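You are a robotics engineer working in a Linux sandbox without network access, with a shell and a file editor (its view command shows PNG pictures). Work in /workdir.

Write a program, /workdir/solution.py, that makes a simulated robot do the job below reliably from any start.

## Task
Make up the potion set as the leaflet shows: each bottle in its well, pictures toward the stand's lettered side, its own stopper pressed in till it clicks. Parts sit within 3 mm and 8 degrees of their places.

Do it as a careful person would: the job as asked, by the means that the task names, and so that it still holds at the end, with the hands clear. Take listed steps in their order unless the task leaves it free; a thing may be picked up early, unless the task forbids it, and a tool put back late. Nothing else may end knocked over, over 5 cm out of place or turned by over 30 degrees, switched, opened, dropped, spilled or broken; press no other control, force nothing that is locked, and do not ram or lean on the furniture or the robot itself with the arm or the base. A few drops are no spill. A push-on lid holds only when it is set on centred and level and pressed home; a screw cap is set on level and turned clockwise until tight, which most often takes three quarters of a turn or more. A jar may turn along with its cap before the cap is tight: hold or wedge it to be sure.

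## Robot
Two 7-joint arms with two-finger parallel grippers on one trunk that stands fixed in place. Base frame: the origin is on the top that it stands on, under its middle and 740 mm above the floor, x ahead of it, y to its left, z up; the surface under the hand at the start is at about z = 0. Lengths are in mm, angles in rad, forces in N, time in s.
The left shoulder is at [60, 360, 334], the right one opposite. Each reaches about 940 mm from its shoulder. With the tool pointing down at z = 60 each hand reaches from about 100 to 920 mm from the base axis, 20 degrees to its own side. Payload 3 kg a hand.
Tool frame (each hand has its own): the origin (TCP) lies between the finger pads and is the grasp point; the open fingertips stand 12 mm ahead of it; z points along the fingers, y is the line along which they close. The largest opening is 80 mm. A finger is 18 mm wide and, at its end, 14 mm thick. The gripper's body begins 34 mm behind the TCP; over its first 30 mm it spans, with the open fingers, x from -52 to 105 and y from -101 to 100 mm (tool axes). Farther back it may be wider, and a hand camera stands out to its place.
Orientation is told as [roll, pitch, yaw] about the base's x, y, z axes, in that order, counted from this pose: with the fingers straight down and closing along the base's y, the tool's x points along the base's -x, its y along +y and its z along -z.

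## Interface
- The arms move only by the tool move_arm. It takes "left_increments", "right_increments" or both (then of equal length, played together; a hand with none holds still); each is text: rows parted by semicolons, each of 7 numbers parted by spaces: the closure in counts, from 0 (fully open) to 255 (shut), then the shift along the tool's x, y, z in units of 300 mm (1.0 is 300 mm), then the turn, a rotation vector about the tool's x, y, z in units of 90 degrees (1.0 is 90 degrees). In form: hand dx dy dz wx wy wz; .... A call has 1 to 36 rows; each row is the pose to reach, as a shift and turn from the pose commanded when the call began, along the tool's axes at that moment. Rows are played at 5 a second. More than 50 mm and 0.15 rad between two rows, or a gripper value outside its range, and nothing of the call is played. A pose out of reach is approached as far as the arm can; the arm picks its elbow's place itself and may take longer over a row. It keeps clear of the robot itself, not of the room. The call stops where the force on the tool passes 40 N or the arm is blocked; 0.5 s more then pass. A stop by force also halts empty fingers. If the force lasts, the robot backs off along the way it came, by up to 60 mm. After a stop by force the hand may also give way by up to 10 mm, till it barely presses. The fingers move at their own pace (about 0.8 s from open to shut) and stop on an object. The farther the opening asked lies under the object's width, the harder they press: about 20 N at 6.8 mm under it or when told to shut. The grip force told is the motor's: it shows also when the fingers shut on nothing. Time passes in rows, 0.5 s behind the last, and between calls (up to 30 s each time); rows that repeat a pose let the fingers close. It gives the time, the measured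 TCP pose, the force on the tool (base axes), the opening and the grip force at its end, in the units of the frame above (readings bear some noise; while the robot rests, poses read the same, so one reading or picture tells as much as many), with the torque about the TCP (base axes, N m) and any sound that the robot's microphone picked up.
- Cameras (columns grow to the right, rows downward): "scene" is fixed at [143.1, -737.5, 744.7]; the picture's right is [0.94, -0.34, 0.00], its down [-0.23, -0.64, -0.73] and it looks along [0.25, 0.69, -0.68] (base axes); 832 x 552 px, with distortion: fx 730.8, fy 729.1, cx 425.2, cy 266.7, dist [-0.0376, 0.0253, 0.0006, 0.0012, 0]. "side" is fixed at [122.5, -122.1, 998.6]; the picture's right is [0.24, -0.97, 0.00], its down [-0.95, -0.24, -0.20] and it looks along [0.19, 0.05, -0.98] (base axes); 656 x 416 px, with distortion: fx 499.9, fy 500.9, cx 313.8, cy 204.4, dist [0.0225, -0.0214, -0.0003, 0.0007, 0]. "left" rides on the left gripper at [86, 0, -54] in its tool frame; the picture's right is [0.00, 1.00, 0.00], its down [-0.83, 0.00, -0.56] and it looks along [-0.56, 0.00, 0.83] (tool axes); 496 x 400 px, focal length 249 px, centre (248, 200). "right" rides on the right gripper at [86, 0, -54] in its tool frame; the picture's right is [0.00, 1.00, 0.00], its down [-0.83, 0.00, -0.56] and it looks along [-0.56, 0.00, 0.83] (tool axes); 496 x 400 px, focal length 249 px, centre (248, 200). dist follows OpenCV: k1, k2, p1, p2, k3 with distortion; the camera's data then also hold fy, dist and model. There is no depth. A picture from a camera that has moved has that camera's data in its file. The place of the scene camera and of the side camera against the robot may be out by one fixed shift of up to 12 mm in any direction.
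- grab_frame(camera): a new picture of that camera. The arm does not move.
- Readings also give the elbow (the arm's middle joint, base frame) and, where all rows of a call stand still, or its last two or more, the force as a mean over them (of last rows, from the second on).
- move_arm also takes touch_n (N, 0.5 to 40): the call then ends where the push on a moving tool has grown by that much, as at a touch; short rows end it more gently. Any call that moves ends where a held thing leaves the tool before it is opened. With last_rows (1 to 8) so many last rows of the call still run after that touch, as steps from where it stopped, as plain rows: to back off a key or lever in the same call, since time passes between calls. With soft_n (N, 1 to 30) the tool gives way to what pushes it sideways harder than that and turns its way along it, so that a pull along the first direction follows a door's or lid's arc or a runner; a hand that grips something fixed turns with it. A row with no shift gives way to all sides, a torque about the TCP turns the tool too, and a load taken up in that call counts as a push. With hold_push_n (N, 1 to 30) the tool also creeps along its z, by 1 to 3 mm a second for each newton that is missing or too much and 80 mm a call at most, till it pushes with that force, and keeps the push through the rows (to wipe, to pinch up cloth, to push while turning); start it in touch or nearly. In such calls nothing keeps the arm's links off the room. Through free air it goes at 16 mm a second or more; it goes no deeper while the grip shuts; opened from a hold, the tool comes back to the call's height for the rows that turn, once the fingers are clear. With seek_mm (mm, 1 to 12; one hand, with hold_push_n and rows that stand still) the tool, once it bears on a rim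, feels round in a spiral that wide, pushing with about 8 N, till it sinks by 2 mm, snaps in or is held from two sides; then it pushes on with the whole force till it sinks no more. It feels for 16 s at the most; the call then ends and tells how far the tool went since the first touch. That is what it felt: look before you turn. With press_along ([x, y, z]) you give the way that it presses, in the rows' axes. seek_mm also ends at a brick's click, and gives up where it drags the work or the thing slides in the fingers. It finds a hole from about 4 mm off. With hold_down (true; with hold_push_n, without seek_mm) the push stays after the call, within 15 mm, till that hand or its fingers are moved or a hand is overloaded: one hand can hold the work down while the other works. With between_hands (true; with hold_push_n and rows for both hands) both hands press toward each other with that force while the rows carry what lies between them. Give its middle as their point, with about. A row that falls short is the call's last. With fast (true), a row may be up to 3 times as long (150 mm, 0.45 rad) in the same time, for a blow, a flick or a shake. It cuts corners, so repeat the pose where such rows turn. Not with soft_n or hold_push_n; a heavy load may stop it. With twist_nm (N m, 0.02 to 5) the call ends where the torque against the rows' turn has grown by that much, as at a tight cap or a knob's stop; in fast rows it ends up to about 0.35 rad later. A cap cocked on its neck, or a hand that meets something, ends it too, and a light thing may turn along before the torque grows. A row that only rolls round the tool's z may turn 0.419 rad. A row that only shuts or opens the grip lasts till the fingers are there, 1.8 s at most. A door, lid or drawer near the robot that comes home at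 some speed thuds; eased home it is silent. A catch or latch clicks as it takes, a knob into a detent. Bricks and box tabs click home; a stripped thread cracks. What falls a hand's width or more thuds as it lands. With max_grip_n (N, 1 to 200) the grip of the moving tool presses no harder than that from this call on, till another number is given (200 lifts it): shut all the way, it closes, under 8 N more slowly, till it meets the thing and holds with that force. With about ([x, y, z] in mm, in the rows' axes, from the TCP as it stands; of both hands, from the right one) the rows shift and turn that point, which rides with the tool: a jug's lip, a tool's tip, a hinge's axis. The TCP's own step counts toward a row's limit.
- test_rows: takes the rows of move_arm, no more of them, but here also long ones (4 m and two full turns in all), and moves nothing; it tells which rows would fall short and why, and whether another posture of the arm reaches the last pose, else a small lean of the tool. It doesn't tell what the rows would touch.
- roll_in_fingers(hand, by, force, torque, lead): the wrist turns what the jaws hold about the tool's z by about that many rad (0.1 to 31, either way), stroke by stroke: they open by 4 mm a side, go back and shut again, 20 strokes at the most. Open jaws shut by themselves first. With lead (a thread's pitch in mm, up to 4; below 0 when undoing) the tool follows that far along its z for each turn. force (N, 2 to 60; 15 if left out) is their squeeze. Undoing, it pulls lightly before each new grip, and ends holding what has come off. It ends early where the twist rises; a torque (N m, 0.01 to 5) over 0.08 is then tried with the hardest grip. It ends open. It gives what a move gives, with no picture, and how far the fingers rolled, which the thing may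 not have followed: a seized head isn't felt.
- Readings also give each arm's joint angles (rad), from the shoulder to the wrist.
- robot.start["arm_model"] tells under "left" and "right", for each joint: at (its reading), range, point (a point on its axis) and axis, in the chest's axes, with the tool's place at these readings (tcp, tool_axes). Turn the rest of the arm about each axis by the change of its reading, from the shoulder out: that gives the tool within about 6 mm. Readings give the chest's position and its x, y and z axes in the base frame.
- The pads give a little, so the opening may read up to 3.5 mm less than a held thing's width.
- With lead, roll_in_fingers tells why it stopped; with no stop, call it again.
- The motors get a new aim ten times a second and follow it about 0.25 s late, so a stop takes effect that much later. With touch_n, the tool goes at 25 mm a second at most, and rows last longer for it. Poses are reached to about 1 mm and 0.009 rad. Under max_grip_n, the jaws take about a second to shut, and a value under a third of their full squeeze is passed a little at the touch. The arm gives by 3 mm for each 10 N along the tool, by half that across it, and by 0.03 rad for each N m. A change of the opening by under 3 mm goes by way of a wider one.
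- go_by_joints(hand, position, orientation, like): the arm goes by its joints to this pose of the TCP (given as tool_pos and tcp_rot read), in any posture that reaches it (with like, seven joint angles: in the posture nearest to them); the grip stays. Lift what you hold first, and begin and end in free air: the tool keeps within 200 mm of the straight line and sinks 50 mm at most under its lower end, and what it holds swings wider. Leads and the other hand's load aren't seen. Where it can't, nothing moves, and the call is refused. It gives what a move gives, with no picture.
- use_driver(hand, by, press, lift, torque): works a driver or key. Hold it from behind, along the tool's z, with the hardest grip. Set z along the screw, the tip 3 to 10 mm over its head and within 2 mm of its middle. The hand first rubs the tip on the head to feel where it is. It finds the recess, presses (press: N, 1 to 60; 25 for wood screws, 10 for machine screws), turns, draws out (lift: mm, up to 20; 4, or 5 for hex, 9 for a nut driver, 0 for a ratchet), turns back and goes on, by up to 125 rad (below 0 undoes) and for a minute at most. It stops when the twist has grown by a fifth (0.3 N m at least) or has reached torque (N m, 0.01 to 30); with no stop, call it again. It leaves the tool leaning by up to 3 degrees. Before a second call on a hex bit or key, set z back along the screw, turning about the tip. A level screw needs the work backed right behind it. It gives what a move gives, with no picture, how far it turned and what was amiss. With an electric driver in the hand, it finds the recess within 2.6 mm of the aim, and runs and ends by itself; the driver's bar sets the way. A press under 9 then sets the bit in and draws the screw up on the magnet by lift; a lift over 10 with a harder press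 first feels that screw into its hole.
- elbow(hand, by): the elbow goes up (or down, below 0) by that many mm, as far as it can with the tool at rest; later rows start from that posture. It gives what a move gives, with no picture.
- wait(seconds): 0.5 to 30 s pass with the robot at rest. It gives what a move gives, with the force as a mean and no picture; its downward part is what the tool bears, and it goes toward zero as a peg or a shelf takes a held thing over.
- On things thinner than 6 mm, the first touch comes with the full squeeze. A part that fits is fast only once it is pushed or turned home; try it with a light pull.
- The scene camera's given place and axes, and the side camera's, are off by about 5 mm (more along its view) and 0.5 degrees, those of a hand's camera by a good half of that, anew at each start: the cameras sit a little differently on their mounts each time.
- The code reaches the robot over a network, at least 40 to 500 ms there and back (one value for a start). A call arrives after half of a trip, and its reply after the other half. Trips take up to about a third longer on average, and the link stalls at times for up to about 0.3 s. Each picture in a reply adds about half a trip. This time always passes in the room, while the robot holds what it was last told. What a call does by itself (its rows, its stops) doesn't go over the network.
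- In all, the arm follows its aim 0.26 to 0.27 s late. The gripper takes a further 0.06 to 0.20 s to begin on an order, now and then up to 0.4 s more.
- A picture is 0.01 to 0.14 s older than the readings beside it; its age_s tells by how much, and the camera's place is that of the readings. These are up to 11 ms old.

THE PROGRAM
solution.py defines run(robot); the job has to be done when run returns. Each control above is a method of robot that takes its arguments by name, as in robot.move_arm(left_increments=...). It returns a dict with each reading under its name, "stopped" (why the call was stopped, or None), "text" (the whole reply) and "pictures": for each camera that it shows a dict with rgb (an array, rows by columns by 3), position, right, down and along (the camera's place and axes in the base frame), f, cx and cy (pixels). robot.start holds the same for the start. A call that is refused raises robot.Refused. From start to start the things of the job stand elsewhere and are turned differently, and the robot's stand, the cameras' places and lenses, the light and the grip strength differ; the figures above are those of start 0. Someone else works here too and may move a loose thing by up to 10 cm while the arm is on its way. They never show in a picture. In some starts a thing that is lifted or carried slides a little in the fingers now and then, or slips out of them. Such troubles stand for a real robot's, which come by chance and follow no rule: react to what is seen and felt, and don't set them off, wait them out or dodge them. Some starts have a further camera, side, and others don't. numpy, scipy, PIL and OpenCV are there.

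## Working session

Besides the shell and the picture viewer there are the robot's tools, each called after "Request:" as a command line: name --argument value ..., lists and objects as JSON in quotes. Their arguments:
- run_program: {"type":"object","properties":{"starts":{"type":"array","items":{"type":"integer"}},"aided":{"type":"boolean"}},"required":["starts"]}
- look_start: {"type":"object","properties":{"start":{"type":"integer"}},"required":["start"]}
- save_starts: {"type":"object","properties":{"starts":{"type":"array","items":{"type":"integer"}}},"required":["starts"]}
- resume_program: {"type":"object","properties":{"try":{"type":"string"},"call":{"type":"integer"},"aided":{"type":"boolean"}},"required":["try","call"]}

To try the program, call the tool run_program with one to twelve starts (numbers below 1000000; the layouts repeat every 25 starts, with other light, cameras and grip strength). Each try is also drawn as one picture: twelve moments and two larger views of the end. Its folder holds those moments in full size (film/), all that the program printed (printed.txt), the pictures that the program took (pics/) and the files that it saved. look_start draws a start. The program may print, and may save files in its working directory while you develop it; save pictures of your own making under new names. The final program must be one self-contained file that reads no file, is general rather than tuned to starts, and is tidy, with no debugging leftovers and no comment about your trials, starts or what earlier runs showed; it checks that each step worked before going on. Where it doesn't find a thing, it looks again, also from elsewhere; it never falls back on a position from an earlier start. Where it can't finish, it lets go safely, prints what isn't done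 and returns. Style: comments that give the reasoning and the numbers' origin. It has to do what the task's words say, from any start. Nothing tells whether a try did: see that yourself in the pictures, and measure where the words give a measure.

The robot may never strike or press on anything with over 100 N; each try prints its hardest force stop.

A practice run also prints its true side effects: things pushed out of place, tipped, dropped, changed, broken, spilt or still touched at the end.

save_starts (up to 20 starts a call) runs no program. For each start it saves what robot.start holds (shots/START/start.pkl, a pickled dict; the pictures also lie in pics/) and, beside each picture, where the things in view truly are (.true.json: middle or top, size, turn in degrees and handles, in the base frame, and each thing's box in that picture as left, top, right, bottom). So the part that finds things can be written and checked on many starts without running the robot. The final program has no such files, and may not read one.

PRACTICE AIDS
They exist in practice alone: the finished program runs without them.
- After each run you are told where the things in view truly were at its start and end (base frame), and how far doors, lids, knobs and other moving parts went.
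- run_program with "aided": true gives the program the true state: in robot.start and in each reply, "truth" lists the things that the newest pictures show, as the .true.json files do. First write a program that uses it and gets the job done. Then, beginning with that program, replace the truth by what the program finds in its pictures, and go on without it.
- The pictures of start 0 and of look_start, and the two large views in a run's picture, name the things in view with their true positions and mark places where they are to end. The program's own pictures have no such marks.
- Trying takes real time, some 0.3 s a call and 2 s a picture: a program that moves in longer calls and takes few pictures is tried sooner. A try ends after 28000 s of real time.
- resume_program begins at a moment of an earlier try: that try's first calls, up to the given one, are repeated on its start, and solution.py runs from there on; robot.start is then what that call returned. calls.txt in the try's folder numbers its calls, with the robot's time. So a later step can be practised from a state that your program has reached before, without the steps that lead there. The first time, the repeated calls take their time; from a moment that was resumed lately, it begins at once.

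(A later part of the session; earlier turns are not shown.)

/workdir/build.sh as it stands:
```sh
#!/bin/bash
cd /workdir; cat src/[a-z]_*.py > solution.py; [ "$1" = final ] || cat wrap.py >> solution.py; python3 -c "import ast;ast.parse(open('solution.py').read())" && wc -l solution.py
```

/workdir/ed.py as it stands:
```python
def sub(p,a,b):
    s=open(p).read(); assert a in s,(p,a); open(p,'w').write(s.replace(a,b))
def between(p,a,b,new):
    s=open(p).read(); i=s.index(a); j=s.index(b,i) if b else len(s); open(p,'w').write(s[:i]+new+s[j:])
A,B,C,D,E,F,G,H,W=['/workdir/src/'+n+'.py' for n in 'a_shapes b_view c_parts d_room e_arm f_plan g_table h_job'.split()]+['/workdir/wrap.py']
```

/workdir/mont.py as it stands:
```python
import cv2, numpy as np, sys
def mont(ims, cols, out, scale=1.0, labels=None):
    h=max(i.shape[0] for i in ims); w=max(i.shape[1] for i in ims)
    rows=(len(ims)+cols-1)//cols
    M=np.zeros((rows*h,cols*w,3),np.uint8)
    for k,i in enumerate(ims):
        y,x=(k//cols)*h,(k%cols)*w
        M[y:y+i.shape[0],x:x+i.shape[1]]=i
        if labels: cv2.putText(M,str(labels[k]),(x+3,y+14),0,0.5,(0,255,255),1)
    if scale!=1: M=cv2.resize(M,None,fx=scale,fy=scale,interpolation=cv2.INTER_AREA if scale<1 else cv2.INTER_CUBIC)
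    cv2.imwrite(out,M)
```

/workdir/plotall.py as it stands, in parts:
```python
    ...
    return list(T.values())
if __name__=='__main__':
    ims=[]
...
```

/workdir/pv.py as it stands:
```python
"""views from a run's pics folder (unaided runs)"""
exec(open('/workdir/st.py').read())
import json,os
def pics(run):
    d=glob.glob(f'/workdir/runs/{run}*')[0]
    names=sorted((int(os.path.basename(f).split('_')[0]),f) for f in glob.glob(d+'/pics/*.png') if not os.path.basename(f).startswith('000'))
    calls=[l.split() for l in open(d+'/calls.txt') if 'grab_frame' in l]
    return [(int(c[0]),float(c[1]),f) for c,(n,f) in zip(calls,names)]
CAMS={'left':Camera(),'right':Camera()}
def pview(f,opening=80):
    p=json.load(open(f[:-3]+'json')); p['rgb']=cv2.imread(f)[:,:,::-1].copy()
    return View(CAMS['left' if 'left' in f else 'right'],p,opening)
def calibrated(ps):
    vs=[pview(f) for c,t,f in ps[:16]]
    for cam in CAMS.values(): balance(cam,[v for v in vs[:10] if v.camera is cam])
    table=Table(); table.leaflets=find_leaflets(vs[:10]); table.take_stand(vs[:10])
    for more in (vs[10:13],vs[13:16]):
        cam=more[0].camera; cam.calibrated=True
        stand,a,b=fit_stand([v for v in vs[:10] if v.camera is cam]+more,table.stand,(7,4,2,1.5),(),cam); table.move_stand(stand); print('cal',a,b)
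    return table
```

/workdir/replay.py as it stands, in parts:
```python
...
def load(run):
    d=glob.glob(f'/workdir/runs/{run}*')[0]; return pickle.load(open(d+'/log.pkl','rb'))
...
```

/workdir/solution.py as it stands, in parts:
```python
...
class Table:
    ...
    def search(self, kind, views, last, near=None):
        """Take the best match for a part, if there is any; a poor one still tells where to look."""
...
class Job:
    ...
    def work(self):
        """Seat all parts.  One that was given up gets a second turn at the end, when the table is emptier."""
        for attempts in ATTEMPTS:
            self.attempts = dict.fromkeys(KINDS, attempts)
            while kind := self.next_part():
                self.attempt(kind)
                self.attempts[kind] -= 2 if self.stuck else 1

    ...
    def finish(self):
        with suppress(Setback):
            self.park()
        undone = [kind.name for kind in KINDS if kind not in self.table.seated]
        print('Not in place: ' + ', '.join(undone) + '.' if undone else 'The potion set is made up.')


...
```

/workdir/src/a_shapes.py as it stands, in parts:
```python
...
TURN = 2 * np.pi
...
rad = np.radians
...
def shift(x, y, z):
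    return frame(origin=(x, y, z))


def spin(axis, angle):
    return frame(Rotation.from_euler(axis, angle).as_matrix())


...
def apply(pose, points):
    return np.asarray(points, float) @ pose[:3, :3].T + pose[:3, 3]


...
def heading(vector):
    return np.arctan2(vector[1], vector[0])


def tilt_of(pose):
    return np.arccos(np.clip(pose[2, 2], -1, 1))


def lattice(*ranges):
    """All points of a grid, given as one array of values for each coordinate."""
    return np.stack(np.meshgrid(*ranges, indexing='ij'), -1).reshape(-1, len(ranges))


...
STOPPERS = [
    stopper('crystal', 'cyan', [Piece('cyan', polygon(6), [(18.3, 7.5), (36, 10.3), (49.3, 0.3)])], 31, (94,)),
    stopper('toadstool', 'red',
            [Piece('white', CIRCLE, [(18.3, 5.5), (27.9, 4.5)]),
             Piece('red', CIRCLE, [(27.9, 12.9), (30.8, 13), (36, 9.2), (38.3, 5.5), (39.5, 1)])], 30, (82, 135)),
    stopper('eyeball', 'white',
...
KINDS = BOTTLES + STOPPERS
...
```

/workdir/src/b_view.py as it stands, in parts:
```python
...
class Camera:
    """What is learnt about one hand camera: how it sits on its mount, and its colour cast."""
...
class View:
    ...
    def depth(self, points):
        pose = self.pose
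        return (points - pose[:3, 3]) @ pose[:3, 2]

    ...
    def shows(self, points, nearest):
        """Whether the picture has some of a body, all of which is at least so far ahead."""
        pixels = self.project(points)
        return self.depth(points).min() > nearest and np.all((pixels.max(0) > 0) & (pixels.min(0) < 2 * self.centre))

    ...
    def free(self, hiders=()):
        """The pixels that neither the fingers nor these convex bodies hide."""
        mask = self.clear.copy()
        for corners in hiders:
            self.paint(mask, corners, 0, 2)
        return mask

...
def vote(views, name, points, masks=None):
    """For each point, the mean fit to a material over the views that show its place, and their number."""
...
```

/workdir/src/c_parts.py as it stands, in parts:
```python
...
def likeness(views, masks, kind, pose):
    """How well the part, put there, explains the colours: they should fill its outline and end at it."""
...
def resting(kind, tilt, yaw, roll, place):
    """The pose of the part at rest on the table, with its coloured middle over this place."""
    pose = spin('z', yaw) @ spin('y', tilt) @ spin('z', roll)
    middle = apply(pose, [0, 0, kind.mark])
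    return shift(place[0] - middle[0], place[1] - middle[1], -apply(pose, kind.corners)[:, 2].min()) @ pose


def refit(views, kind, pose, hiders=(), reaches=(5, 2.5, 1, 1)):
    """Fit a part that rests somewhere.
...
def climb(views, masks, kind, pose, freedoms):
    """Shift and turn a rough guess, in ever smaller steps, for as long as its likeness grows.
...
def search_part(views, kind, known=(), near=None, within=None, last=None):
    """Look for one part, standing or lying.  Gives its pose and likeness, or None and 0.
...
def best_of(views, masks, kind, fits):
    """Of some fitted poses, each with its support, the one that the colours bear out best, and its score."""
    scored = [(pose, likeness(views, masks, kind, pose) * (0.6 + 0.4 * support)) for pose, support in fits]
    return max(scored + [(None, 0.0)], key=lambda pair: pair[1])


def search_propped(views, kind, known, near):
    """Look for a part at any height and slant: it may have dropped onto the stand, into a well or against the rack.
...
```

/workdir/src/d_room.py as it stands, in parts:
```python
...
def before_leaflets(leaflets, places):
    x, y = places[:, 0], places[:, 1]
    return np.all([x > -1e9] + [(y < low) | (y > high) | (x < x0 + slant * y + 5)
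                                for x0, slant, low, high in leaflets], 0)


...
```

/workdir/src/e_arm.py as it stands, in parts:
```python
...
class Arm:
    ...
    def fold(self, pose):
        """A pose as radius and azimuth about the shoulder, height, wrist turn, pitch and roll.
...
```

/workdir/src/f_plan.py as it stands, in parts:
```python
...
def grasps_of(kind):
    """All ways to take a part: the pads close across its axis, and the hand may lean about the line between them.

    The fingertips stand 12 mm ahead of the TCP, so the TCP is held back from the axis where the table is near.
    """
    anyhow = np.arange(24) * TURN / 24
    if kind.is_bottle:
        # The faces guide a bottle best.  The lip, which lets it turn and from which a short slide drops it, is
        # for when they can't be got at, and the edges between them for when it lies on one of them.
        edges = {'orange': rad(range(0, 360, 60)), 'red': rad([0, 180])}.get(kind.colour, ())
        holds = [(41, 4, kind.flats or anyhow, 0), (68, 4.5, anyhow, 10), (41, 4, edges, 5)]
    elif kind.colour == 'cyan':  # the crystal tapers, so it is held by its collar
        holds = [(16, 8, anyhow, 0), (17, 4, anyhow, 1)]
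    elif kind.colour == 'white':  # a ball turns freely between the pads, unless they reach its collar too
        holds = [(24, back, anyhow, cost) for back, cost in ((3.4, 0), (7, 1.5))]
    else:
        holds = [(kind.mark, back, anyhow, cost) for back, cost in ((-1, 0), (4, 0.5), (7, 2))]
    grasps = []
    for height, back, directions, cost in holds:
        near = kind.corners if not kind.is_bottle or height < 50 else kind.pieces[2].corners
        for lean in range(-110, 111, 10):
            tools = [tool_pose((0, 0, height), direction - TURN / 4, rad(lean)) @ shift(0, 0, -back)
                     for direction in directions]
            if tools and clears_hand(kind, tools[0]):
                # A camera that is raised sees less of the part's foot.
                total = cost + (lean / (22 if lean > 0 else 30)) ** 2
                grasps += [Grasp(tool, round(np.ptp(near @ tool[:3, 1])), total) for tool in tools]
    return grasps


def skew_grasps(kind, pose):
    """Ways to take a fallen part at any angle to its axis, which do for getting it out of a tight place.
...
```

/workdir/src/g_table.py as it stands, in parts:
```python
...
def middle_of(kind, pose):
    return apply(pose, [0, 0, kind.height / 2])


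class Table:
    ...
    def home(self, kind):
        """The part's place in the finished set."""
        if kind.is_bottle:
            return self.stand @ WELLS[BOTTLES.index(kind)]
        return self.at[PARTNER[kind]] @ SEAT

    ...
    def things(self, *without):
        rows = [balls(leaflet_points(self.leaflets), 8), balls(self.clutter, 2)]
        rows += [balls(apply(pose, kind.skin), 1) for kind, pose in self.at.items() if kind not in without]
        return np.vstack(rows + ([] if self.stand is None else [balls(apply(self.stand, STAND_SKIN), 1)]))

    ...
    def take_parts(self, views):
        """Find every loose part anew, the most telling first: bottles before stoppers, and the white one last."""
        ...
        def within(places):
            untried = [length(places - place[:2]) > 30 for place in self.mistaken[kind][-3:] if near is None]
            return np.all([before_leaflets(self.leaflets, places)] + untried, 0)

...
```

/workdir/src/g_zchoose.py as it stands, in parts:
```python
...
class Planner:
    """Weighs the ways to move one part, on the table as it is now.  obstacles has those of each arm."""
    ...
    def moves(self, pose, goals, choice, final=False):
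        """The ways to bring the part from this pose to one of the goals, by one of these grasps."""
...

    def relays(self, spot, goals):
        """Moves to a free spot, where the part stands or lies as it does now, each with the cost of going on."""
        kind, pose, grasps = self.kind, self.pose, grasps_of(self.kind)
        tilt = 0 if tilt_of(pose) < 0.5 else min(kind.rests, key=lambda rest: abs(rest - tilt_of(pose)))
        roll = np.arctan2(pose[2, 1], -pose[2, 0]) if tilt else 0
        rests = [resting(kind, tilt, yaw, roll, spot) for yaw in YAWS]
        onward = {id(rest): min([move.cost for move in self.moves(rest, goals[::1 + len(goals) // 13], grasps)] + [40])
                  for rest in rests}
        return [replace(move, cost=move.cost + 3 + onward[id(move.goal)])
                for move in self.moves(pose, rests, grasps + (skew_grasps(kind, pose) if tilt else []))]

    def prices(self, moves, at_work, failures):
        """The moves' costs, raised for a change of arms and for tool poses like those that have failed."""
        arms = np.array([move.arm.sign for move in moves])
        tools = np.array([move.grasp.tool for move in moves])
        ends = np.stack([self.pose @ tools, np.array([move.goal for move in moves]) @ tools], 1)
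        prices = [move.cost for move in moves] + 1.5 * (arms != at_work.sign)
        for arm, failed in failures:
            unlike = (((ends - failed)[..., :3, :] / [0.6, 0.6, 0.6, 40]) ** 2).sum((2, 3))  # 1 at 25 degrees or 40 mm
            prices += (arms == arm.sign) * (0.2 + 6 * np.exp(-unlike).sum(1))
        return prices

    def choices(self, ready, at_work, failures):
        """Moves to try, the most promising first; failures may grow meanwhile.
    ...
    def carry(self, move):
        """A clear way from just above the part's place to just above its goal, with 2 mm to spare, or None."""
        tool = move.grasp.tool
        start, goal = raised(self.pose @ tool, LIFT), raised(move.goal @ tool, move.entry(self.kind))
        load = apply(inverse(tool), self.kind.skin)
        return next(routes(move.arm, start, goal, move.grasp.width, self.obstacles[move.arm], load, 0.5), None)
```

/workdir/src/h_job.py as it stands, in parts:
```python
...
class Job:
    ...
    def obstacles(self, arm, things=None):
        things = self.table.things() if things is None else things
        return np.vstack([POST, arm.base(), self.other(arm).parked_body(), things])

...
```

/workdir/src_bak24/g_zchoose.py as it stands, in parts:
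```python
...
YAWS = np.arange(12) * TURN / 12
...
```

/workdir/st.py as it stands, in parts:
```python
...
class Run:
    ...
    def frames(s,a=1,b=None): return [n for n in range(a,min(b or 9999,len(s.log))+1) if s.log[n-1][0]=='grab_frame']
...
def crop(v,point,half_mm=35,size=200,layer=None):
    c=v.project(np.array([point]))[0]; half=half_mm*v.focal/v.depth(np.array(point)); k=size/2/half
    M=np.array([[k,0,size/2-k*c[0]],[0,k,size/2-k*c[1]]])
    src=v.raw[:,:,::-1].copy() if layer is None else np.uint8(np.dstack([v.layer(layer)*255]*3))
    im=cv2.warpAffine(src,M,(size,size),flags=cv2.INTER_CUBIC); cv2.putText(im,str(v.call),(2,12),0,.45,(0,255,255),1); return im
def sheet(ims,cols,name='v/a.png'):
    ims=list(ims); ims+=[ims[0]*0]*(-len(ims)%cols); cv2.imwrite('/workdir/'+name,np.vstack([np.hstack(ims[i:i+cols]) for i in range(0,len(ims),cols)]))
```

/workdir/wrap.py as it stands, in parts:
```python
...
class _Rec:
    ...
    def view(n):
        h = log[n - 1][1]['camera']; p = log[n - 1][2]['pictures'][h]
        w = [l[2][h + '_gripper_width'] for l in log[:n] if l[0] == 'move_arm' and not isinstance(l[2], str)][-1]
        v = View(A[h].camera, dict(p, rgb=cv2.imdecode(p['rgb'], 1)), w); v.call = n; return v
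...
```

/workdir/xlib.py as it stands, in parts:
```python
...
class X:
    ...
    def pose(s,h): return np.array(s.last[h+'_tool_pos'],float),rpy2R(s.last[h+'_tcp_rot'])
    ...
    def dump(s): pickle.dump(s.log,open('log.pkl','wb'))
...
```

```bash
cd /workdir; cat replay.py; ls runs | tail -50 | tr '\n' ' '; ls -la runs/034_start4020 v/*.pkl | head -30
cat > t88.py <<'E'
exec(open('pv.py').read())
ps=pics('038_start7013'); table=calibrated(ps); k=STOPPERS[2]
def P(p): return p is not None and '%s yaw %.0f tilt %.0f'%(middle_of(k,p).round(1),np.degrees(heading(p[:,2])),np.degrees(tilt_of(p)))
pt=np.array([222,85,20.]); vs=[]
for c,t,f in ps:
    if 380<t<720:
        v=pview(f); v.call=c
        if 30<v.depth(pt)<260 and v.shows(pt[None],12): vs.append(v); print(c,t,end='; ')
print()
sheet([crop(v,pt,32,220) for v in vs[:12]],6)
for i in range(0,len(vs)-3,2):
    w=vs[i:i+4]
    a,s=search_part(w,k,(),pt); b,t=search_propped(w,k,(),pt); print([v.call for v in w],P(a),round(s,2),'|',P(b),round(t,2))
E
python3 t88.py
```

```text
"""Re-run the job offline on a recorded try: python3 replay.py RUN [stop_at_call]; leaves `job`, `LOG`."""
import sys
exec(open('/workdir/dev.py').read())
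def unpack(rep):
    rep=dict(rep); rep['pictures']={c:dict(p,rgb=cv2.imdecode(p['rgb'],1)) for c,p in rep['pictures'].items()}; return rep
def load(run):
    d=glob.glob(f'/workdir/runs/{run}*')[0]; return pickle.load(open(d+'/log.pkl','rb'))
class Stop(BaseException): pass
class Fake:
    class Refused(Exception): pass
    def __init__(s,run,stop=None): s.start,s.log=load(run); s.n=0; s.stop=stop or len(s.log)
    def __getattr__(s,name):
        def call(**kw):
            if s.n>=s.stop: raise Stop
            n,k,rep=s.log[s.n]
            if n!=name: print('diverged at',s.n,n,name); raise Stop
            s.n+=1
            if isinstance(rep,str): raise s.Refused(rep)
            return unpack(rep)
        return call
def replay(name,stop=None):
    global job
    old=Job.__init__
    def init(s,r):
        global job; job=s; old(s,r)
    Job.__init__=init
    f=Fake(name,stop)
    try: run(f)
    except Stop: pass
    Job.__init__=old
    return f
def view_at(f,n,cams=None):
    "picture of call number n (as in the trace)"
    name,kw,rep=f.log[n-1]; h=kw['camera']; rep=unpack(rep)
    cam=cams[h] if cams else [a for a in job.arms if a.side==h][0].camera
    w=[l[2][h+'_gripper_width'] for l in f.log[:n] if l[0]=='move_arm' and not isinstance(l[2],str)][-1]
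    return View(cam,rep['pictures'][h],w)
def truth_at(f,n,name):
    for l in f.log[:n][::-1]:
        for t in (l[2].get('truth') or [] if not isinstance(l[2],str) else []):
            if name in t['name']: return t
033_start4011 034_start4012 034_start4013 034_start4014 034_start4015 034_start4016 034_start4017 034_start4018 034_start4019 034_start4020 034_start4021 034_start4022 034_start4023 035_start3010 036_start5001 036_start5003 036_start5005 036_start5007 036_start5009 036_start5011 036_start5013 036_start5015 036_start5017 036_start5019 036_start5021 036_start5024 037_start6000 037_start6002 037_start6004 037_start6006 037_start6008 037_start6010 037_start6012 037_start6014 037_start6016 037_start6018 037_start6020 037_start6022 038_start7001 038_start7003 038_start7005 038_start7007 038_start7009 038_start7011 038_start7013 038_start7015 038_start7017 038_start7019 038_start7021 038_start7023 -rw-r--r-- 1 agent agent  5982392 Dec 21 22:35 v/F.pkl
-rw-r--r-- 1 agent agent      455 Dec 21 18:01 v/cal_005_start0.pkl
-rw-r--r-- 1 agent agent      455 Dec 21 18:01 v/cal_006_start0.pkl
-rw-r--r-- 1 agent agent      455 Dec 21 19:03 v/cal_007_start25.pkl
-rw-r--r-- 1 agent agent      455 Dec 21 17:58 v/cal_008_start1.pkl
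-rw-r--r-- 1 agent agent      455 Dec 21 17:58 v/cal_008_start13.pkl
-rw-r--r-- 1 agent agent      455 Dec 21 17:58 v/cal_008_start15.pkl
-rw-r--r-- 1 agent agent      455 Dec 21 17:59 v/cal_008_start16.pkl
-rw-r--r-- 1 agent agent      455 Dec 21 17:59 v/cal_008_start18.pkl
-rw-r--r-- 1 agent agent      455 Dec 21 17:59 v/cal_008_start2.pkl
-rw-r--r-- 1 agent agent      455 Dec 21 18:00 v/cal_008_start21.pkl
-rw-r--r-- 1 agent agent      455 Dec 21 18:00 v/cal_008_start7.pkl
-rw-r--r-- 1 agent agent 11241308 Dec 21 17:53 v/col.pkl
-rw-r--r-- 1 agent agent    52308 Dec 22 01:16 v/eye_res.pkl
-rw-r--r-- 1 agent agent     5528 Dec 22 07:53 v/fall_base_0.pkl
-rw-r--r-- 1 agent agent     4006 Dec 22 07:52 v/fall_base_1.pkl
-rw-r--r-- 1 agent agent     2462 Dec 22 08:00 v/fall_close_0.pkl
-rw-r--r-- 1 agent agent     9239 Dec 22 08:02 v/fall_close_1.pkl
-rw-r--r-- 1 agent agent     2462 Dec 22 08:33 v/fall_comb12_0.pkl
-rw-r--r-- 1 agent agent     9239 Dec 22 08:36 v/fall_comb12_1.pkl
-rw-r--r-- 1 agent agent     2462 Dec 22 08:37 v/fall_comb4_0.pkl
-rw-r--r-- 1 agent agent     9239 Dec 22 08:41 v/fall_comb4_1.pkl
-rw-r--r-- 1 agent agent     2462 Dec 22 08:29 v/fall_comb_0.pkl
-rw-r--r-- 1 agent agent     9239 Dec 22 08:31 v/fall_comb_1.pkl
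-rw-r--r-- 1 agent agent     2462 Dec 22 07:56 v/fall_new_0.pkl
-rw-r--r-- 1 agent agent     9239 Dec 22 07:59 v/fall_new_1.pkl
-rw-r--r-- 1 agent agent     5131 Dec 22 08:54 v/fall_off4_0.pkl
-rw-r--r-- 1 agent agent     2623 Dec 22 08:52 v/fall_off4_1.pkl
-rw-r--r-- 1 agent agent   191738 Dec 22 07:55 v/fallen.pkl
-rw-r--r-- 1 agent agent  1627425 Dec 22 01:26 v/inhand_fits.pkl
cal 885 893
cal 409 414
337 446.0; 341 450.7; 345 456.6; 349 464.4; 400 532.6; 404 537.5; 408 543.4; 412 552.1; 463 618.6; 467 623.9; 471 629.4; 475 636.6; 526 703.9; 530 708.9; 534 715.0; 
[337, 341, 345, 349] [218.7  95.8  12. ] yaw 133 tilt 89 0.09 | [222.4  85.6  19. ] yaw 140 tilt 179 0.59
[345, 349, 400, 404] [224.7  60.   11.5] yaw -112 tilt 88 0.11 | [222.3  85.9  19.1] yaw -156 tilt 180 0.61
[400, 404, 408, 412] [208.8 113.6  11.4] yaw 156 tilt 88 0.12 | [222.7  86.1  19.4] yaw -118 tilt 180 0.65
[408, 412, 463, 467] [198.4  76.6  11.4] yaw 178 tilt 88 0.16 | [222.7  85.9  19.4] yaw 135 tilt 180 0.61
[463, 467, 471, 475] [212.7  80.4  14. ] yaw -155 tilt 91 0.18 | [222.3  85.7  19.1] yaw 149 tilt 179 0.59
[471, 475, 526, 530] [223.8  75.3  13.5] yaw -93 tilt 90 0.11 | [222.2  86.1  19.1] yaw -176 tilt 179 0.64
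```

View /workdir/v/a.png

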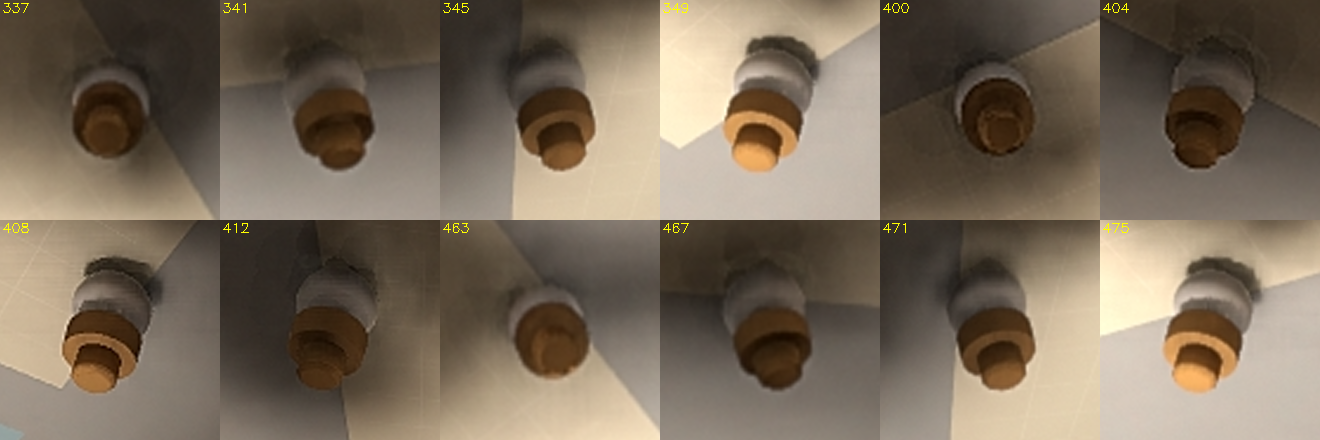

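Request:
save_starts --starts '[7013]'

```text
shots/7013: start.pkl, pics/000_scene.true.json, pics/000_right.true.json, pics/000_left.true.json, pics/000_side.true.json
```

```bash
cd /workdir; cat dev.py; ls -la runs/034_start4020 | head; ls runs/*/log.pkl | wc -l; grep -n "" runs/038_start7013/calls.txt | sed -n '268,300p' | cut -d: -f2 | tr '\n' ';'; nproc; cat t84.py
```

```text
import glob,pickle,time,os
for _f in sorted(glob.glob('/workdir/src/[a-z]_*.py')): exec(compile(open(_f).read(),_f,'exec'))
from mont import mont
np.set_printoptions(precision=2,suppress=True,linewidth=200)
def kind_of(n):
    for k in KINDS:
        if k.name.split()[0]==n.split()[0] and k.name.split()[-1]==n.split()[-1]: return k
def load8(run):
    L=pickle.load(open(f'{run}/log.pkl','rb')); C={'left':Camera(),'right':Camera()}
    V=[(l[0],l[1],View(C[l[1]],l[2],l[3][l[1]+'_gripper_width'])) for l in L if l[1] in C]
    for h in C:
        vs=[v for t,c,v in V if c==h and t=='survey']
        if vs: balance(C[h],vs)
    T={}
    for l in L:
        for t in l[4] or []: T[t['name'] if t['name']!='leaflet' else 'leaflet%d'%(t['centre'][1]>100)]=t
    return C,V,T
def yaw_of(P): return np.degrees(heading(P[:,0]))
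def calibrated8(run):
    f=f'v/cal_{os.path.basename(run)}.pkl'
    C,V,T=load8(run)
    if not os.path.exists(f):
        t=T['potion stand']; S=shift(*t['centre'][:2],0)@spin('z',rad(t['yaw']))
        for h in C:
            vs=[v for g,c,v in V if c==h and np.linalg.norm(v.pose[:3,3]-S[:3,3])<450]
            if vs: S=fit_stand(vs,S,(7,4,2,1.5),calibrate=C[h])[0]
        pickle.dump((S,{h:C[h].mount for h in C}),open(f,'wb'))
    S,M=pickle.load(open(f,'rb'))
    for h in C: C[h].mount=M[h]; C[h].calibrated=True
    return C,V,T,S
def draw(view,kind,pose,size=220,reach=1,half=None,edges=True):
    c=view.project(apply(pose,[[0,0,kind.height/2]]))[0]; half=half or kind.height*.62*view.focal/view.depth(apply(pose,[0,0,kind.height/2])); k=size/2/half
    M=np.array([[-k,0,size/2+k*c[0]],[0,-k,size/2+k*c[1]]])
    im=cv2.warpAffine(view.raw[:,:,::-1].copy(),M,(size,size),flags=cv2.INTER_CUBIC)
    P,N,_=outline(view,kind,pose)
    for p in view.project(apply(pose,P))@M[:,:2].T+M[:,2]: cv2.circle(im,tuple(np.round(p*8).astype(int)),8,(255,255,0),-1,shift=3)
    if edges:
        P,F,N,W=find_edges(view,view.clear,kind,pose,reach)
        for p,w in zip(F@M[:,:2].T+M[:,2],W):
            if w>.3: cv2.circle(im,tuple(np.round(p*8).astype(int)),8,(255,0,255),-1,shift=3)
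    return im
total 1836
drwxr-xr-x   2 agent agent    4096 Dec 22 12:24 .
drwxr-xr-x 190 agent agent   12288 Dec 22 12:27 ..
-rw-r--r--   1 agent agent   15079 Jan  1  1970 calls.txt
-rw-r--r--   1 agent agent 1277822 Jan  1  1970 film.png
-rw-r--r--   1 agent agent     261 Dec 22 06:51 printed.txt
-rw-r--r--   1 agent agent  117364 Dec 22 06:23 solution.py
-rw-r--r--   1 agent agent  360049 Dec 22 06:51 states.pkl
-rw-r--r--   1 agent agent   84832 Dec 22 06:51 trace.txt
120
268 361.9 s test_rows;269 368.1 s move_arm;270 368.2 s grab_frame;271 369.5 s move_arm;272 369.6 s grab_frame;273 372.1 s move_arm;274 372.2 s grab_frame;275 373.7 s move_arm;276 373.8 s grab_frame;277 375.1 s move_arm;278 376.3 s move_arm;279 376.4 s grab_frame;280 377.1 s test_rows;281 377.1 s test_rows;282 380.6 s move_arm;283 381.6 s move_arm;284 381.8 s test_rows;285 381.9 s test_rows;286 387.1 s move_arm;287 391.7 s go_by_joints;288 391.9 s test_rows;289 392.0 s test_rows;290 394.2 s move_arm;291 394.3 s grab_frame;292 394.5 s test_rows;293 394.6 s test_rows;294 397.0 s move_arm;295 397.4 s grab_frame;296 397.6 s test_rows;297 397.7 s test_rows;298 399.9 s move_arm;299 400.0 s grab_frame;300 400.2 s test_rows;2
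"""regression of search_part on fallen parts: t84.py PART(0/1) TAG [bottle|stopper]"""
exec(open('/workdir/st.py').read())
import sys
cases=pickle.load(open('v/fallen.pkl','rb')); K={k.name:k for k in KINDS}
runs=sorted({c['run'] for c in cases})[int(sys.argv[1])::2]; out=[]
for name in runs:
    mine=[c for c in cases if c['run']==name and (len(sys.argv)<4 or sys.argv[3] in c['kind'])]
    if not mine: continue
    r=Run(name)
    for c in mine:
        k=K[c['kind']]; vs=[r.view(n) for n in c['frames']]
        known=[b for kk,p,seated in c['others'] for b in bodies_of(SUNK[K[kk]] if seated else K[kk],p)]
        true=np.array(c['t']['centre']); t0=time.time()
        p,s=search_part(vs,k,known,true if c['mode']=='find' else None,lambda pl:before_leaflets(c['leaflets'],pl))
        err=999 if p is None else length(middle_of(k,p)-true)+50*(tilt_of(p)<.5)
        out.append((name,c['frames'][-1],c['mode'],c['kind'],round(err),round(s,2),time.time()-t0))
pickle.dump(out,open(f'v/fall_{sys.argv[2]}_{sys.argv[1]}.pkl','wb'))
```

```bash
cd /workdir; cp -r src src_bak38; cat > t89.py <<'E'
"""planner: a way on from every resting posture?"""
exec(open('pv.py').read())
class R: pass
r=R(); r.start=pickle.load(open('shots/7013/start.pkl','rb')); r.Refused=KeyError
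if not os.path.exists('v/t7013.pkl'):
    tb=calibrated(pics('038_start7013')); pickle.dump((tb.stand,tb.leaflets,{h:(c.mount,c.grey,c.calibrated) for h,c in CAMS.items()}),open('v/t7013.pkl','wb'))
stand,leaflets,cams=pickle.load(open('v/t7013.pkl','rb'))
def chain(k,tilt,place,yaw,roll=0.3):
    job=Job(r); tb=job.table; tb.stand,tb.leaflets=stand,leaflets
    for o in KINDS[:KINDS.index(k)]: tb.at[o]=tb.home(o); tb.seated.add(o)
    tb.at[k]=resting(k,tilt,yaw,roll,place); out=[]; t0=time.time()
    for step in range(4):
        pl=Planner(k,tb,{a:job.obstacles(a,tb.things(k)) for a in job.arms}); fails=[]; m=None
        for c in pl.choices(True,job.arm,fails):
            if pl.carry(c): m=c; break
            fails+=[(c.arm,pl.pose@c.grasp.tool),(c.arm,c.goal@c.grasp.tool)]
        if m is None: out.append('STUCK'); break
        pit=lambda p:np.degrees(m.arm.fold(p@m.grasp.tool)[4])
        out.append('%s c%.0f pitch %.0f>%.0f %s'%(m.arm.side[0],m.cost,pit(pl.pose),pit(m.goal),'HOME' if m.final else 'tilt %.0f'%np.degrees(tilt_of(m.goal))))
        if m.final: break
        t=min((0,)+tuple(k.rests),key=lambda x:abs(x-tilt_of(m.goal)))
        tb.at[k]=resting(k,t,heading(m.goal[:,2]),0.3,middle_of(k,m.goal))
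    print(k.name,round(np.degrees(tilt)),place,round(np.degrees(yaw)),' | '.join(out),'%.0fs'%(time.time()-t0),flush=True)
if __name__=='__main__':
  for k,t in ((1,135),(3,134),(2,179.4),(1,179.4),(2,150),(2,120)):
    for place,yaw in (((222,85),1.),((400,-100),-2.5)): chain(STOPPERS[k],rad(t),place,yaw)
E
python3 t89.py; grep -h -E "^\[[0-9]+\] search_(part|propped) .*stopper .*tilt 1[1-9][0-9].*score 0\.[5-9]" runs/*/trace.txt | awk '{print $3}' | sort | uniq -c;  grep -l -E "^\[[0-9]+\] search_(part|propped) .*stopper .*tilt 1[1-9][0-9].*score 0\.[6-9]" runs/*/trace.txt | tr '\n' ' '
```

```text
cal 885 893
cal 409 414
toadstool stopper 135 (222, 85) 57 r c54 pitch 0>0 tilt 135 | r c54 pitch 0>0 tilt 135 | r c54 pitch 0>0 tilt 135 | r c54 pitch 0>0 tilt 135 87s
toadstool stopper 135 (400, -100) -143 r c54 pitch 0>0 tilt 135 | r c54 pitch 0>0 tilt 135 | r c54 pitch 0>0 tilt 135 | r c54 pitch 0>0 tilt 135 156s
pumpkin stopper 134 (222, 85) 57 r c54 pitch 0>0 tilt 134 | r c54 pitch 0>0 tilt 134 | r c54 pitch 0>0 tilt 134 | r c54 pitch 0>0 tilt 134 84s
pumpkin stopper 134 (400, -100) -143 r c54 pitch 0>0 tilt 134 | r c54 pitch 0>0 tilt 134 | r c54 pitch 0>0 tilt 134 | r c54 pitch 0>0 tilt 134 159s
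eyeball stopper 179 (222, 85) 57 STUCK 7s
eyeball stopper 179 (400, -100) -143 STUCK 9s
toadstool stopper 179 (222, 85) 57 r c55 pitch -20>24 tilt 135 | r c54 pitch 0>0 tilt 135 | r c54 pitch 0>0 tilt 135 | r c54 pitch 0>0 tilt 135 73s
Still running in the background as job /tmp/bash_jobs.1000/896ad39e754c (pid 2820).
```

```bash
cd /workdir; kill -- -$(cat /tmp/bash_jobs.1000/896ad39e754c/pid); grep -E "^\[[0-9]+\] search_(part|propped) .*stopper .*tilt 1[1-9][0-9].*score 0\.[5-9]" runs/*/trace.txt | awk '{split($1,a,"/"); print a[2],$3,$(NF-2),$NF}' | sort | uniq | head -30
python3 - <<'E'
exec(open('ed.py').read())
Z='/workdir/src/g_zchoose.py'
sub(F,"        for lean in range(-110, 111, 10):\n","        for lean in range(-most, most + 1, 10):\n")
sub(F,"""    grasps = []
    for height, back, directions, cost in holds:""","""    grasps, most = [], 110 if kind.is_bottle else 160  # a stopper that is head down is taken from its cork's side
    for height, back, directions, cost in holds:""")
between(Z,"    def relays(","    def prices(",'''    def relays(self, spot, goals):
        """Moves to a free spot, where the part stands or lies on its side, each with the cost of going on.

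        So near the table the hand can pitch through some 60 degrees only.  A stopper
        that stands on its head is laid over that far, and sinks onto its cork by itself.
        """
        kind, pose, grasps = self.kind, self.pose, grasps_of(self.kind)
        tilt = 0 if tilt_of(pose) < 0.5 else max(kind.rests[0], tilt_of(pose) - rad(60))
        rolls = YAWS[::2] if tilt_of(pose) > rad(170) else [np.arctan2(pose[2, 1], -pose[2, 0]) if tilt else 0]
        rests, onward = [], {}
        for yaw in YAWS:
            settled = resting(kind, min(tilt, kind.rests[0]), yaw, rolls[0], spot)
            cost = min([move.cost for move in self.moves(settled, goals[::1 + len(goals) // 13], grasps)] + [40])
            for roll in rolls:
                rests.append(resting(kind, tilt, yaw, roll, spot))
                onward[id(rests[-1])] = cost
        return [replace(move, cost=move.cost + 3 + onward[id(move.goal)])
                for move in self.moves(pose, rests, grasps + (skew_grasps(kind, pose) if tilt else []))]

''')
E
cat > t90.py <<'E'
import sys
src=open('t89.py').read().split("if __name__")[0]; exec(src)
cases=[(k,t,p,y) for k,t in ((1,135),(3,134),(2,179.4),(1,179.4),(2,150),(2,120)) for p,y in (((222,85),1.),((400,-100),-2.5))]
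for k,t,p,y in cases[int(sys.argv[1])::2]: chain(STOPPERS[k],rad(t),p,y)
E
export OMP_NUM_THREADS=1 OPENBLAS_NUM_THREADS=1; timeout 500 python3 t90.py 0 & timeout 500 python3 t90.py 1; wait
```

```text
toadstool stopper 135 (222, 85) 57 r c23 pitch -20>33 tilt 82 | l c7 pitch 42>-40 HOME 6s
toadstool stopper 135 (400, -100) -143 l c23 pitch 30>-23 tilt 82 | l c7 pitch 42>-40 HOME 9s
pumpkin stopper 134 (222, 85) 57 r c25 pitch 44>-10 tilt 80 | l c8 pitch 40>-40 HOME 6s
pumpkin stopper 134 (400, -100) -143 l c24 pitch 44>-10 tilt 80 | l c7 pitch 40>-40 HOME 9s
eyeball stopper 179 (222, 85) 57 r c27 pitch 40>-21 tilt 119 | l c11 pitch 28>-60 HOME 9s
eyeball stopper 179 (400, -100) -143 r c26 pitch 40>-20 tilt 119 | l c11 pitch 28>-60 HOME 15s
toadstool stopper 179 (222, 85) 57 r c24 pitch 40>-20 tilt 119 | r c23 pitch -10>43 tilt 82 | l c7 pitch 42>-40 HOME 13s
eyeball stopper 150 (222, 85) 57 r c30 pitch 40>-20 tilt 90 | l c10 pitch 28>-60 HOME 5s
eyeball stopper 120 (222, 85) 57 l c19 pitch 50>-70 HOME 5s
toadstool stopper 179 (400, -100) -143 r c23 pitch 40>-21 tilt 119 | r c23 pitch -10>43 tilt 82 | l c7 pitch 42>-40 HOME 22s
eyeball stopper 150 (400, -100) -143 l c30 pitch 40>-20 tilt 90 | l c10 pitch 28>-60 HOME 8s
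eyeball stopper 120 (400, -100) -143 l c18 pitch 50>-70 HOME 8s
```

```bash
cd /workdir; python3 - <<'E'
exec(open('ed.py').read())
between(C,"def search_part(","def best_of(",'''def postures(kind):
    """How the part can rest, the likeliest first: standing, lying or, if it is a stopper, on its head.

    Each comes with a colour that tells it, the heights of that colour, and poses that have the colour over the origin.
    """
    white = kind.colour == 'white'  # the eyeball is told by its iris or, where that is turned away, by its cork
    # A bottle that lies with its picture on top shows its colour at the two ends only.
    offsets = (-24, -12, 4, 16) if kind.is_bottle else (14, 22) if white else (0,)
    standing = [resting(kind, 0, yaw, 0, (0, 0)) for yaw in rad([0, 45, 90, 135] if kind.flats else [0])]
    lying = [spin('z', yaw) @ resting(kind, tilt, 0, -kind.flats[0] if kind.flats else 0, (offset, 0))
             for tilt, yaw, offset in product(kind.rests, YAWS, offsets)]
    if kind.is_bottle:
        return [(kind.colour, [10, 30, 50, 65], standing), (kind.colour, [12], lying)]
    upended = ('cork', [kind.height - 9], [resting(kind, TURN / 2, 0, 0, (0, 0))])
    if white:
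        return [('green', [38], standing), ('cork', [10], lying), upended]
    return [(kind.colour, [kind.mark], standing), (kind.colour, [12], lying), upended]


def search_part(views, kind, known=(), near=None, within=None, last=None):
    """Look for one part that rests on the table.  Gives its pose and likeness, or None and 0.

    known are the convex bodies of parts already found, whose pixels are spoken for; within
    tells for an array of places whether the part can be there; last is where it was seen before.
    """
    masks = [view.free(known) for view in views]
    xs, ys = np.arange(-60, 640, 4.0), np.arange(-500, 440, 4.0)
    if near is not None:
        xs, ys = xs[np.abs(xs - near[0]) < 130], ys[np.abs(ys - near[1]) < 130]
    places, fits = lattice(xs, ys), []
    if last is not None and apply(last, kind.corners)[:, 2].min() < 2:
        fits.append(refit(views, kind, last, known, (9, 6, 3, 2)))
    for colour, heights, shapes in postures(kind):
        fallen = tilt_of(shapes[0]) > 0.5
        votes = [vote(views, colour, np.c_[places, np.full(len(places), z)], masks) for z in heights]
        plan = np.mean([share * seen / (seen + 0.3) for share, seen in votes], 0)
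        plan = (plan if within is None else plan * within(places)).reshape(len(xs), len(ys))
        plan = ndimage.gaussian_filter(plan, 1.0) - ndimage.gaussian_filter(plan, 7.0)
        tops, guesses = np.flatnonzero((plan == ndimage.maximum_filter(plan, 7)) & (plan > 0.08)), []
        for place in places[tops[np.argsort(-plan.flat[tops])[:5]]]:
            poses = [shift(*place, 0) @ shape for shape in shapes]
            scored = sorted(((likeness(views, masks, kind, pose), pose) for pose in poses), key=score_of, reverse=True)
            guesses += scored[:4 if fallen else 2]
        for _, pose in sorted(guesses, key=score_of, reverse=True)[:6 if fallen else 4]:
            # The middle of a lying part's colour is ill defined, so that guess is too rough for its edges.
            pose = climb(views, masks, kind, pose, (0, 1, 5)) if fallen else pose
            fits.append(refit(views, kind, pose, known, (9, 6, 3, 2)))
        pose, score = best_of(views, masks, kind, fits)
        if score > 0.55 and len(views) > 4:  # so many pictures agree this well with the true pose only
            break
    return pose, score


''')
E
sed -i 's/for colour, heights, shapes in postures(kind):/for colour, heights, centred in postures(kind):/; s/tilt_of(shapes\[0\]) > 0.5/tilt_of(centred[0]) > 0.5/; s/poses = \[shift(\*place, 0) @ shape for shape in shapes\]/poses = shift(*place, 0) @ np.array(centred)/' src/c_parts.py
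cat > t91.py <<'E'
"""surveys of run 038: old and new search agree?"""
exec(open('pv.py').read())
old={}; 
for f in sorted(glob.glob('src_bak38/[a-z]_*.py')): exec(open(f).read(),old)
new_search=search_part
exec(open('src_bak38/c_parts.py').read().split('def search_part(')[1].split('def best_of(')[0].join(['def old_search(','']))
runs=sorted(glob.glob('runs/038_*'))[int(sys.argv[1])::2]
for d in runs:
    name=os.path.basename(d); CAMS={'left':Camera(),'right':Camera()}
    ps=pics(name); import io,contextlib
    with contextlib.redirect_stdout(io.StringIO()): tb=calibrated(ps)
    vs=[pview(f) for c,t,f in ps[:16]]; res=[]
    for fn in (old_search,new_search):
        search_part=fn; tb.at={}; tb.sure=set(); t0=time.time(); tb.take_parts(vs); res.append((dict(tb.at),set(tb.sure),time.time()-t0))
    diff=[k.name for k in KINDS if (k in res[0][0])!=(k in res[1][0]) or (k in res[0][0] and np.abs(res[0][0][k]-res[1][0][k]).max()>.5)]
    print(name,'differ',diff,len(res[0][1]),len(res[1][1]),'%.0f %.0f s'%(res[0][2],res[1][2]),flush=True)
    if '7013' in name:
        k=STOPPERS[2]
        for a,b in ((288,333),(352,398),(414,460)):
            vs=[pview(f) for c,t,f in ps if a<=c<=b]
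            p,s=new_search(vs,k,(),None,lambda pl:before_leaflets(tb.leaflets,pl)); print('   ',len(vs),middle_of(k,p),np.degrees(tilt_of(p)),s)
E
export OMP_NUM_THREADS=1 OPENBLAS_NUM_THREADS=1; timeout 550 python3 t91.py 0 & timeout 550 python3 t91.py 1; wait
```

```text
038_start7001 differ [] 8 8 16 20 s
038_start7003 differ [] 8 8 19 24 s
038_start7005 differ [] 8 8 19 23 s
038_start7007 differ [] 8 8 16 20 s
038_start7011 differ [] 8 8 17 14 s
038_start7009 differ [] 8 8 23 22 s
038_start7015 differ [] 8 8 12 21 s
038_start7013 differ [] 8 8 16 22 s
038_start7019 differ [] 8 8 17 13 s
    10 [222.76  86.09  18.88] 179.9431458634532 0.5181682950027358
    10 [222.75  86.1   19.12] 179.90470879361285 0.5211616381151273
    10 [222.61  86.24  18.85] 179.7758859154308 0.5307354629501492
038_start7017 differ [] 7 7 11 19 s
038_start7023 differ [] 8 8 13 20 s
038_start7021 differ [] 7 7 13 14 s
```

```bash
cd /workdir; cat > res7013.py <<'E'

def _resume(robot):
    start = pickle.load(open('/workdir/shots/7013/start.pkl', 'rb'))
    stand, leaflets, cams = pickle.load(open('/workdir/v/t7013.pkl', 'rb'))
    robot.start = dict(start, **robot.start)
    job = Job(robot); tb = job.table; tb.stand, tb.leaflets = stand, leaflets
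    for a in job.arms:
        a.camera.mount, a.camera.grey, a.camera.calibrated = cams[a.side]; a.order = min(80, a.opening + 0.4)
    for o in KINDS[:6]: tb.at[o] = tb.home(o); tb.seated.add(o); tb.shown[o] = []
    job.arm = min(job.arms, key=lambda a: a.pose[2, 3])
    job.work(); job.finish()
E
./build.sh; cat res7013.py >> solution.py
```

```text
2295 solution.py
```

Request:
resume_program --try "038_start7013" --call 283 --aided false

```text
start 7013: the program ran to its end; ended at 634 s after 174 calls; force stops 0; side effects: none; picture: runs/040_start7013/film.png
truly, at the start (base frame, mm): potion stand middle [318.0, -345.0, 10.0], turned 168.0 degrees; round potion bottle middle [297.0, 126.0, 35.0], turned 129.0 degrees; square potion bottle middle [356.0, -153.0, 35.0], turned -125.0 degrees; six-sided potion bottle middle [421.0, -24.0, 35.0], turned -78.0 degrees; oval potion bottle middle [319.0, 10.0, 35.0], turned 110.0 degrees; toadstool stopper middle [116.0, -163.0, 20.0], turned -91.0 degrees; pumpkin stopper middle [357.0, -251.0, 21.0], turned 27.0 degrees; crystal stopper middle [226.0, -74.0, 25.0], turned -36.0 degrees; eyeball stopper middle [212.0, 160.0, 20.0], turned -145.0 degrees; leaflet middle [633.0, -64.0, 133.0], turned -97.0 degrees; ghost shade middle [396.0, 253.0, 48.0], turned -100.0 degrees
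truly, at the end (base frame, mm): potion stand middle [318.0, -345.0, 10.0], turned 168.0 degrees; round potion bottle middle [346.0, -350.0, 39.0], turned 167.0 degrees; square potion bottle middle [235.0, -328.0, 39.0], turned 168.0 degrees; six-sided potion bottle middle [400.0, -362.0, 39.0], turned 168.0 degrees; oval potion bottle middle [291.0, -339.0, 39.0], turned 169.0 degrees; toadstool stopper middle [346.0, -350.0, 85.0], turned 16.0 degrees; pumpkin stopper middle [235.0, -328.0, 86.0], turned 15.0 degrees; crystal stopper middle [400.0, -362.0, 90.0], turned -42.0 degrees; eyeball stopper middle [291.0, -339.0, 85.0], turned 100.0 degrees
The potion set is made up.
calls 174 real 204 s ['333884']
```

```bash
cd /workdir; cp final_v2.py solution.py; grep -E "bring|approach|in_hand|search_p.*eyeball|>> |SETBACK" runs/040_start7013/trace.txt | cut -c1-170 | head -60
cat > t92.py <<'E'
exec(open('st.py').read())
r=Run('040_start7013'); tr=open(r.dir+'/trace.txt').read()
a=int(re.search(r'\[(\d+)\] >> take',tr)[1]); fr=r.frames(a)[:12]
ims=[]
for n in fr:
    v=r.view(n); im=cv2.resize(v.raw[::-1,::-1,::-1].copy(),(310,250)); cv2.putText(im,str(n),(2,12),0,.45,(0,255,255),1); ims.append(im)
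sheet(ims,4)
E
python3 t92.py
```

```text
[0] >> survey
[50] search_part eyeball stopper [222.66  86.26  38.77] yaw -168.2 tilt 179.8 score 0.51
[50] == bring eyeball stopper {'aside': False}
[50] >> find eyeball stopper
[58] search_part eyeball stopper [222.64  85.64  39.1 ] yaw -169.3 tilt 179.7 score 0.58
[58] search_propped eyeball stopper [222.8   85.44  39.4 ] yaw 24.1 tilt 179.3 score 0.58
[62] search_part eyeball stopper [222.57  85.6   39.07] yaw 169.4 tilt 179.7 score 0.59
[62] search_propped eyeball stopper [222.69  85.61  38.91] yaw 59.9 tilt 179.2 score 0.60
[66] search_part eyeball stopper [222.58  85.62  39.12] yaw -177.0 tilt 179.7 score 0.59
[66] search_propped eyeball stopper [222.68  85.48  39.06] yaw 24.1 tilt 179.2 score 0.61
[71] approach eyeball stopper right cost 26.0 final False width 24.0 height 21 lean -40 goal [220.   114.66  25.58] yaw 164.0 tilt 119.7
[71] >> take eyeball stopper 
[81] in_hand belief [ 18.61   0.1  -12.45] yaw -68.5 tilt 39.9  moved 0.0
[81] >> place eyeball stopper 
[86] >> set_down 
[87] in_hand belief [ 18.61   0.1  -12.45] yaw -68.5 tilt 39.9  moved 0.0
[91] >> find eyeball stopper
[103] search_part eyeball stopper [218.77 129.71  10.05] yaw -90.4 tilt 88.5 score 0.54
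[103] search_propped eyeball stopper [218.8  129.87  10.45] yaw 2.9 tilt 90.2 score 0.56
[107] search_part eyeball stopper [218.74 129.27   9.98] yaw -89.1 tilt 88.9 score 0.58
[107] search_propped eyeball stopper [217.54  49.28 132.64] yaw -130.2 tilt 172.8 score 0.25
[111] search_part eyeball stopper [218.87 129.33   9.92] yaw -89.4 tilt 88.9 score 0.60
[111] search_propped eyeball stopper [218.88 129.34   9.87] yaw -89.7 tilt 88.8 score 0.61
[111] == bring eyeball stopper {'aside': False}
[120] approach eyeball stopper left cost 10.4 final True width 23 height 28 lean -60 goal [ 291.27 -338.77   65.  ] yaw -102.1 tilt 0.0
[120] >> take eyeball stopper 
[130] in_hand belief [20.59  0.   19.08] yaw 180.0 tilt 120.0  moved 0.0
[130] >> place eyeball stopper 
[133] >> insert eyeball stopper 
[134] in_hand belief [20.59  0.   19.08] yaw 180.0 tilt 120.0  moved 0.0
[136] in_hand belief [20.59  0.   19.08] yaw 180.0 tilt 120.0  moved 0.0
[138] in_hand belief [20.59  0.   19.08] yaw 180.0 tilt 120.0  moved 0.0
[142] == bring pumpkin stopper {'aside': False}
[147] approach pumpkin stopper left cost 3.0 final True width 25 height 30 lean -10 goal [ 236.52 -327.01   65.  ] yaw -12.1 tilt 0.0
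[147] >> take pumpkin stopper 
[157] in_hand belief [ 5.04 -0.   30.05] yaw 45.4 tilt 170.0  moved 0.0
[157] >> place pumpkin stopper 
[160] >> insert pumpkin stopper 
[161] in_hand belief [ 5.04 -0.   30.05] yaw 45.4 tilt 170.0  moved 0.0
[163] in_hand belief [ 5.04 -0.   30.05] yaw 45.4 tilt 170.0  moved 0.0
[165] in_hand belief [ 5.04 -0.   30.05] yaw 45.4 tilt 170.0  moved 0.0
```

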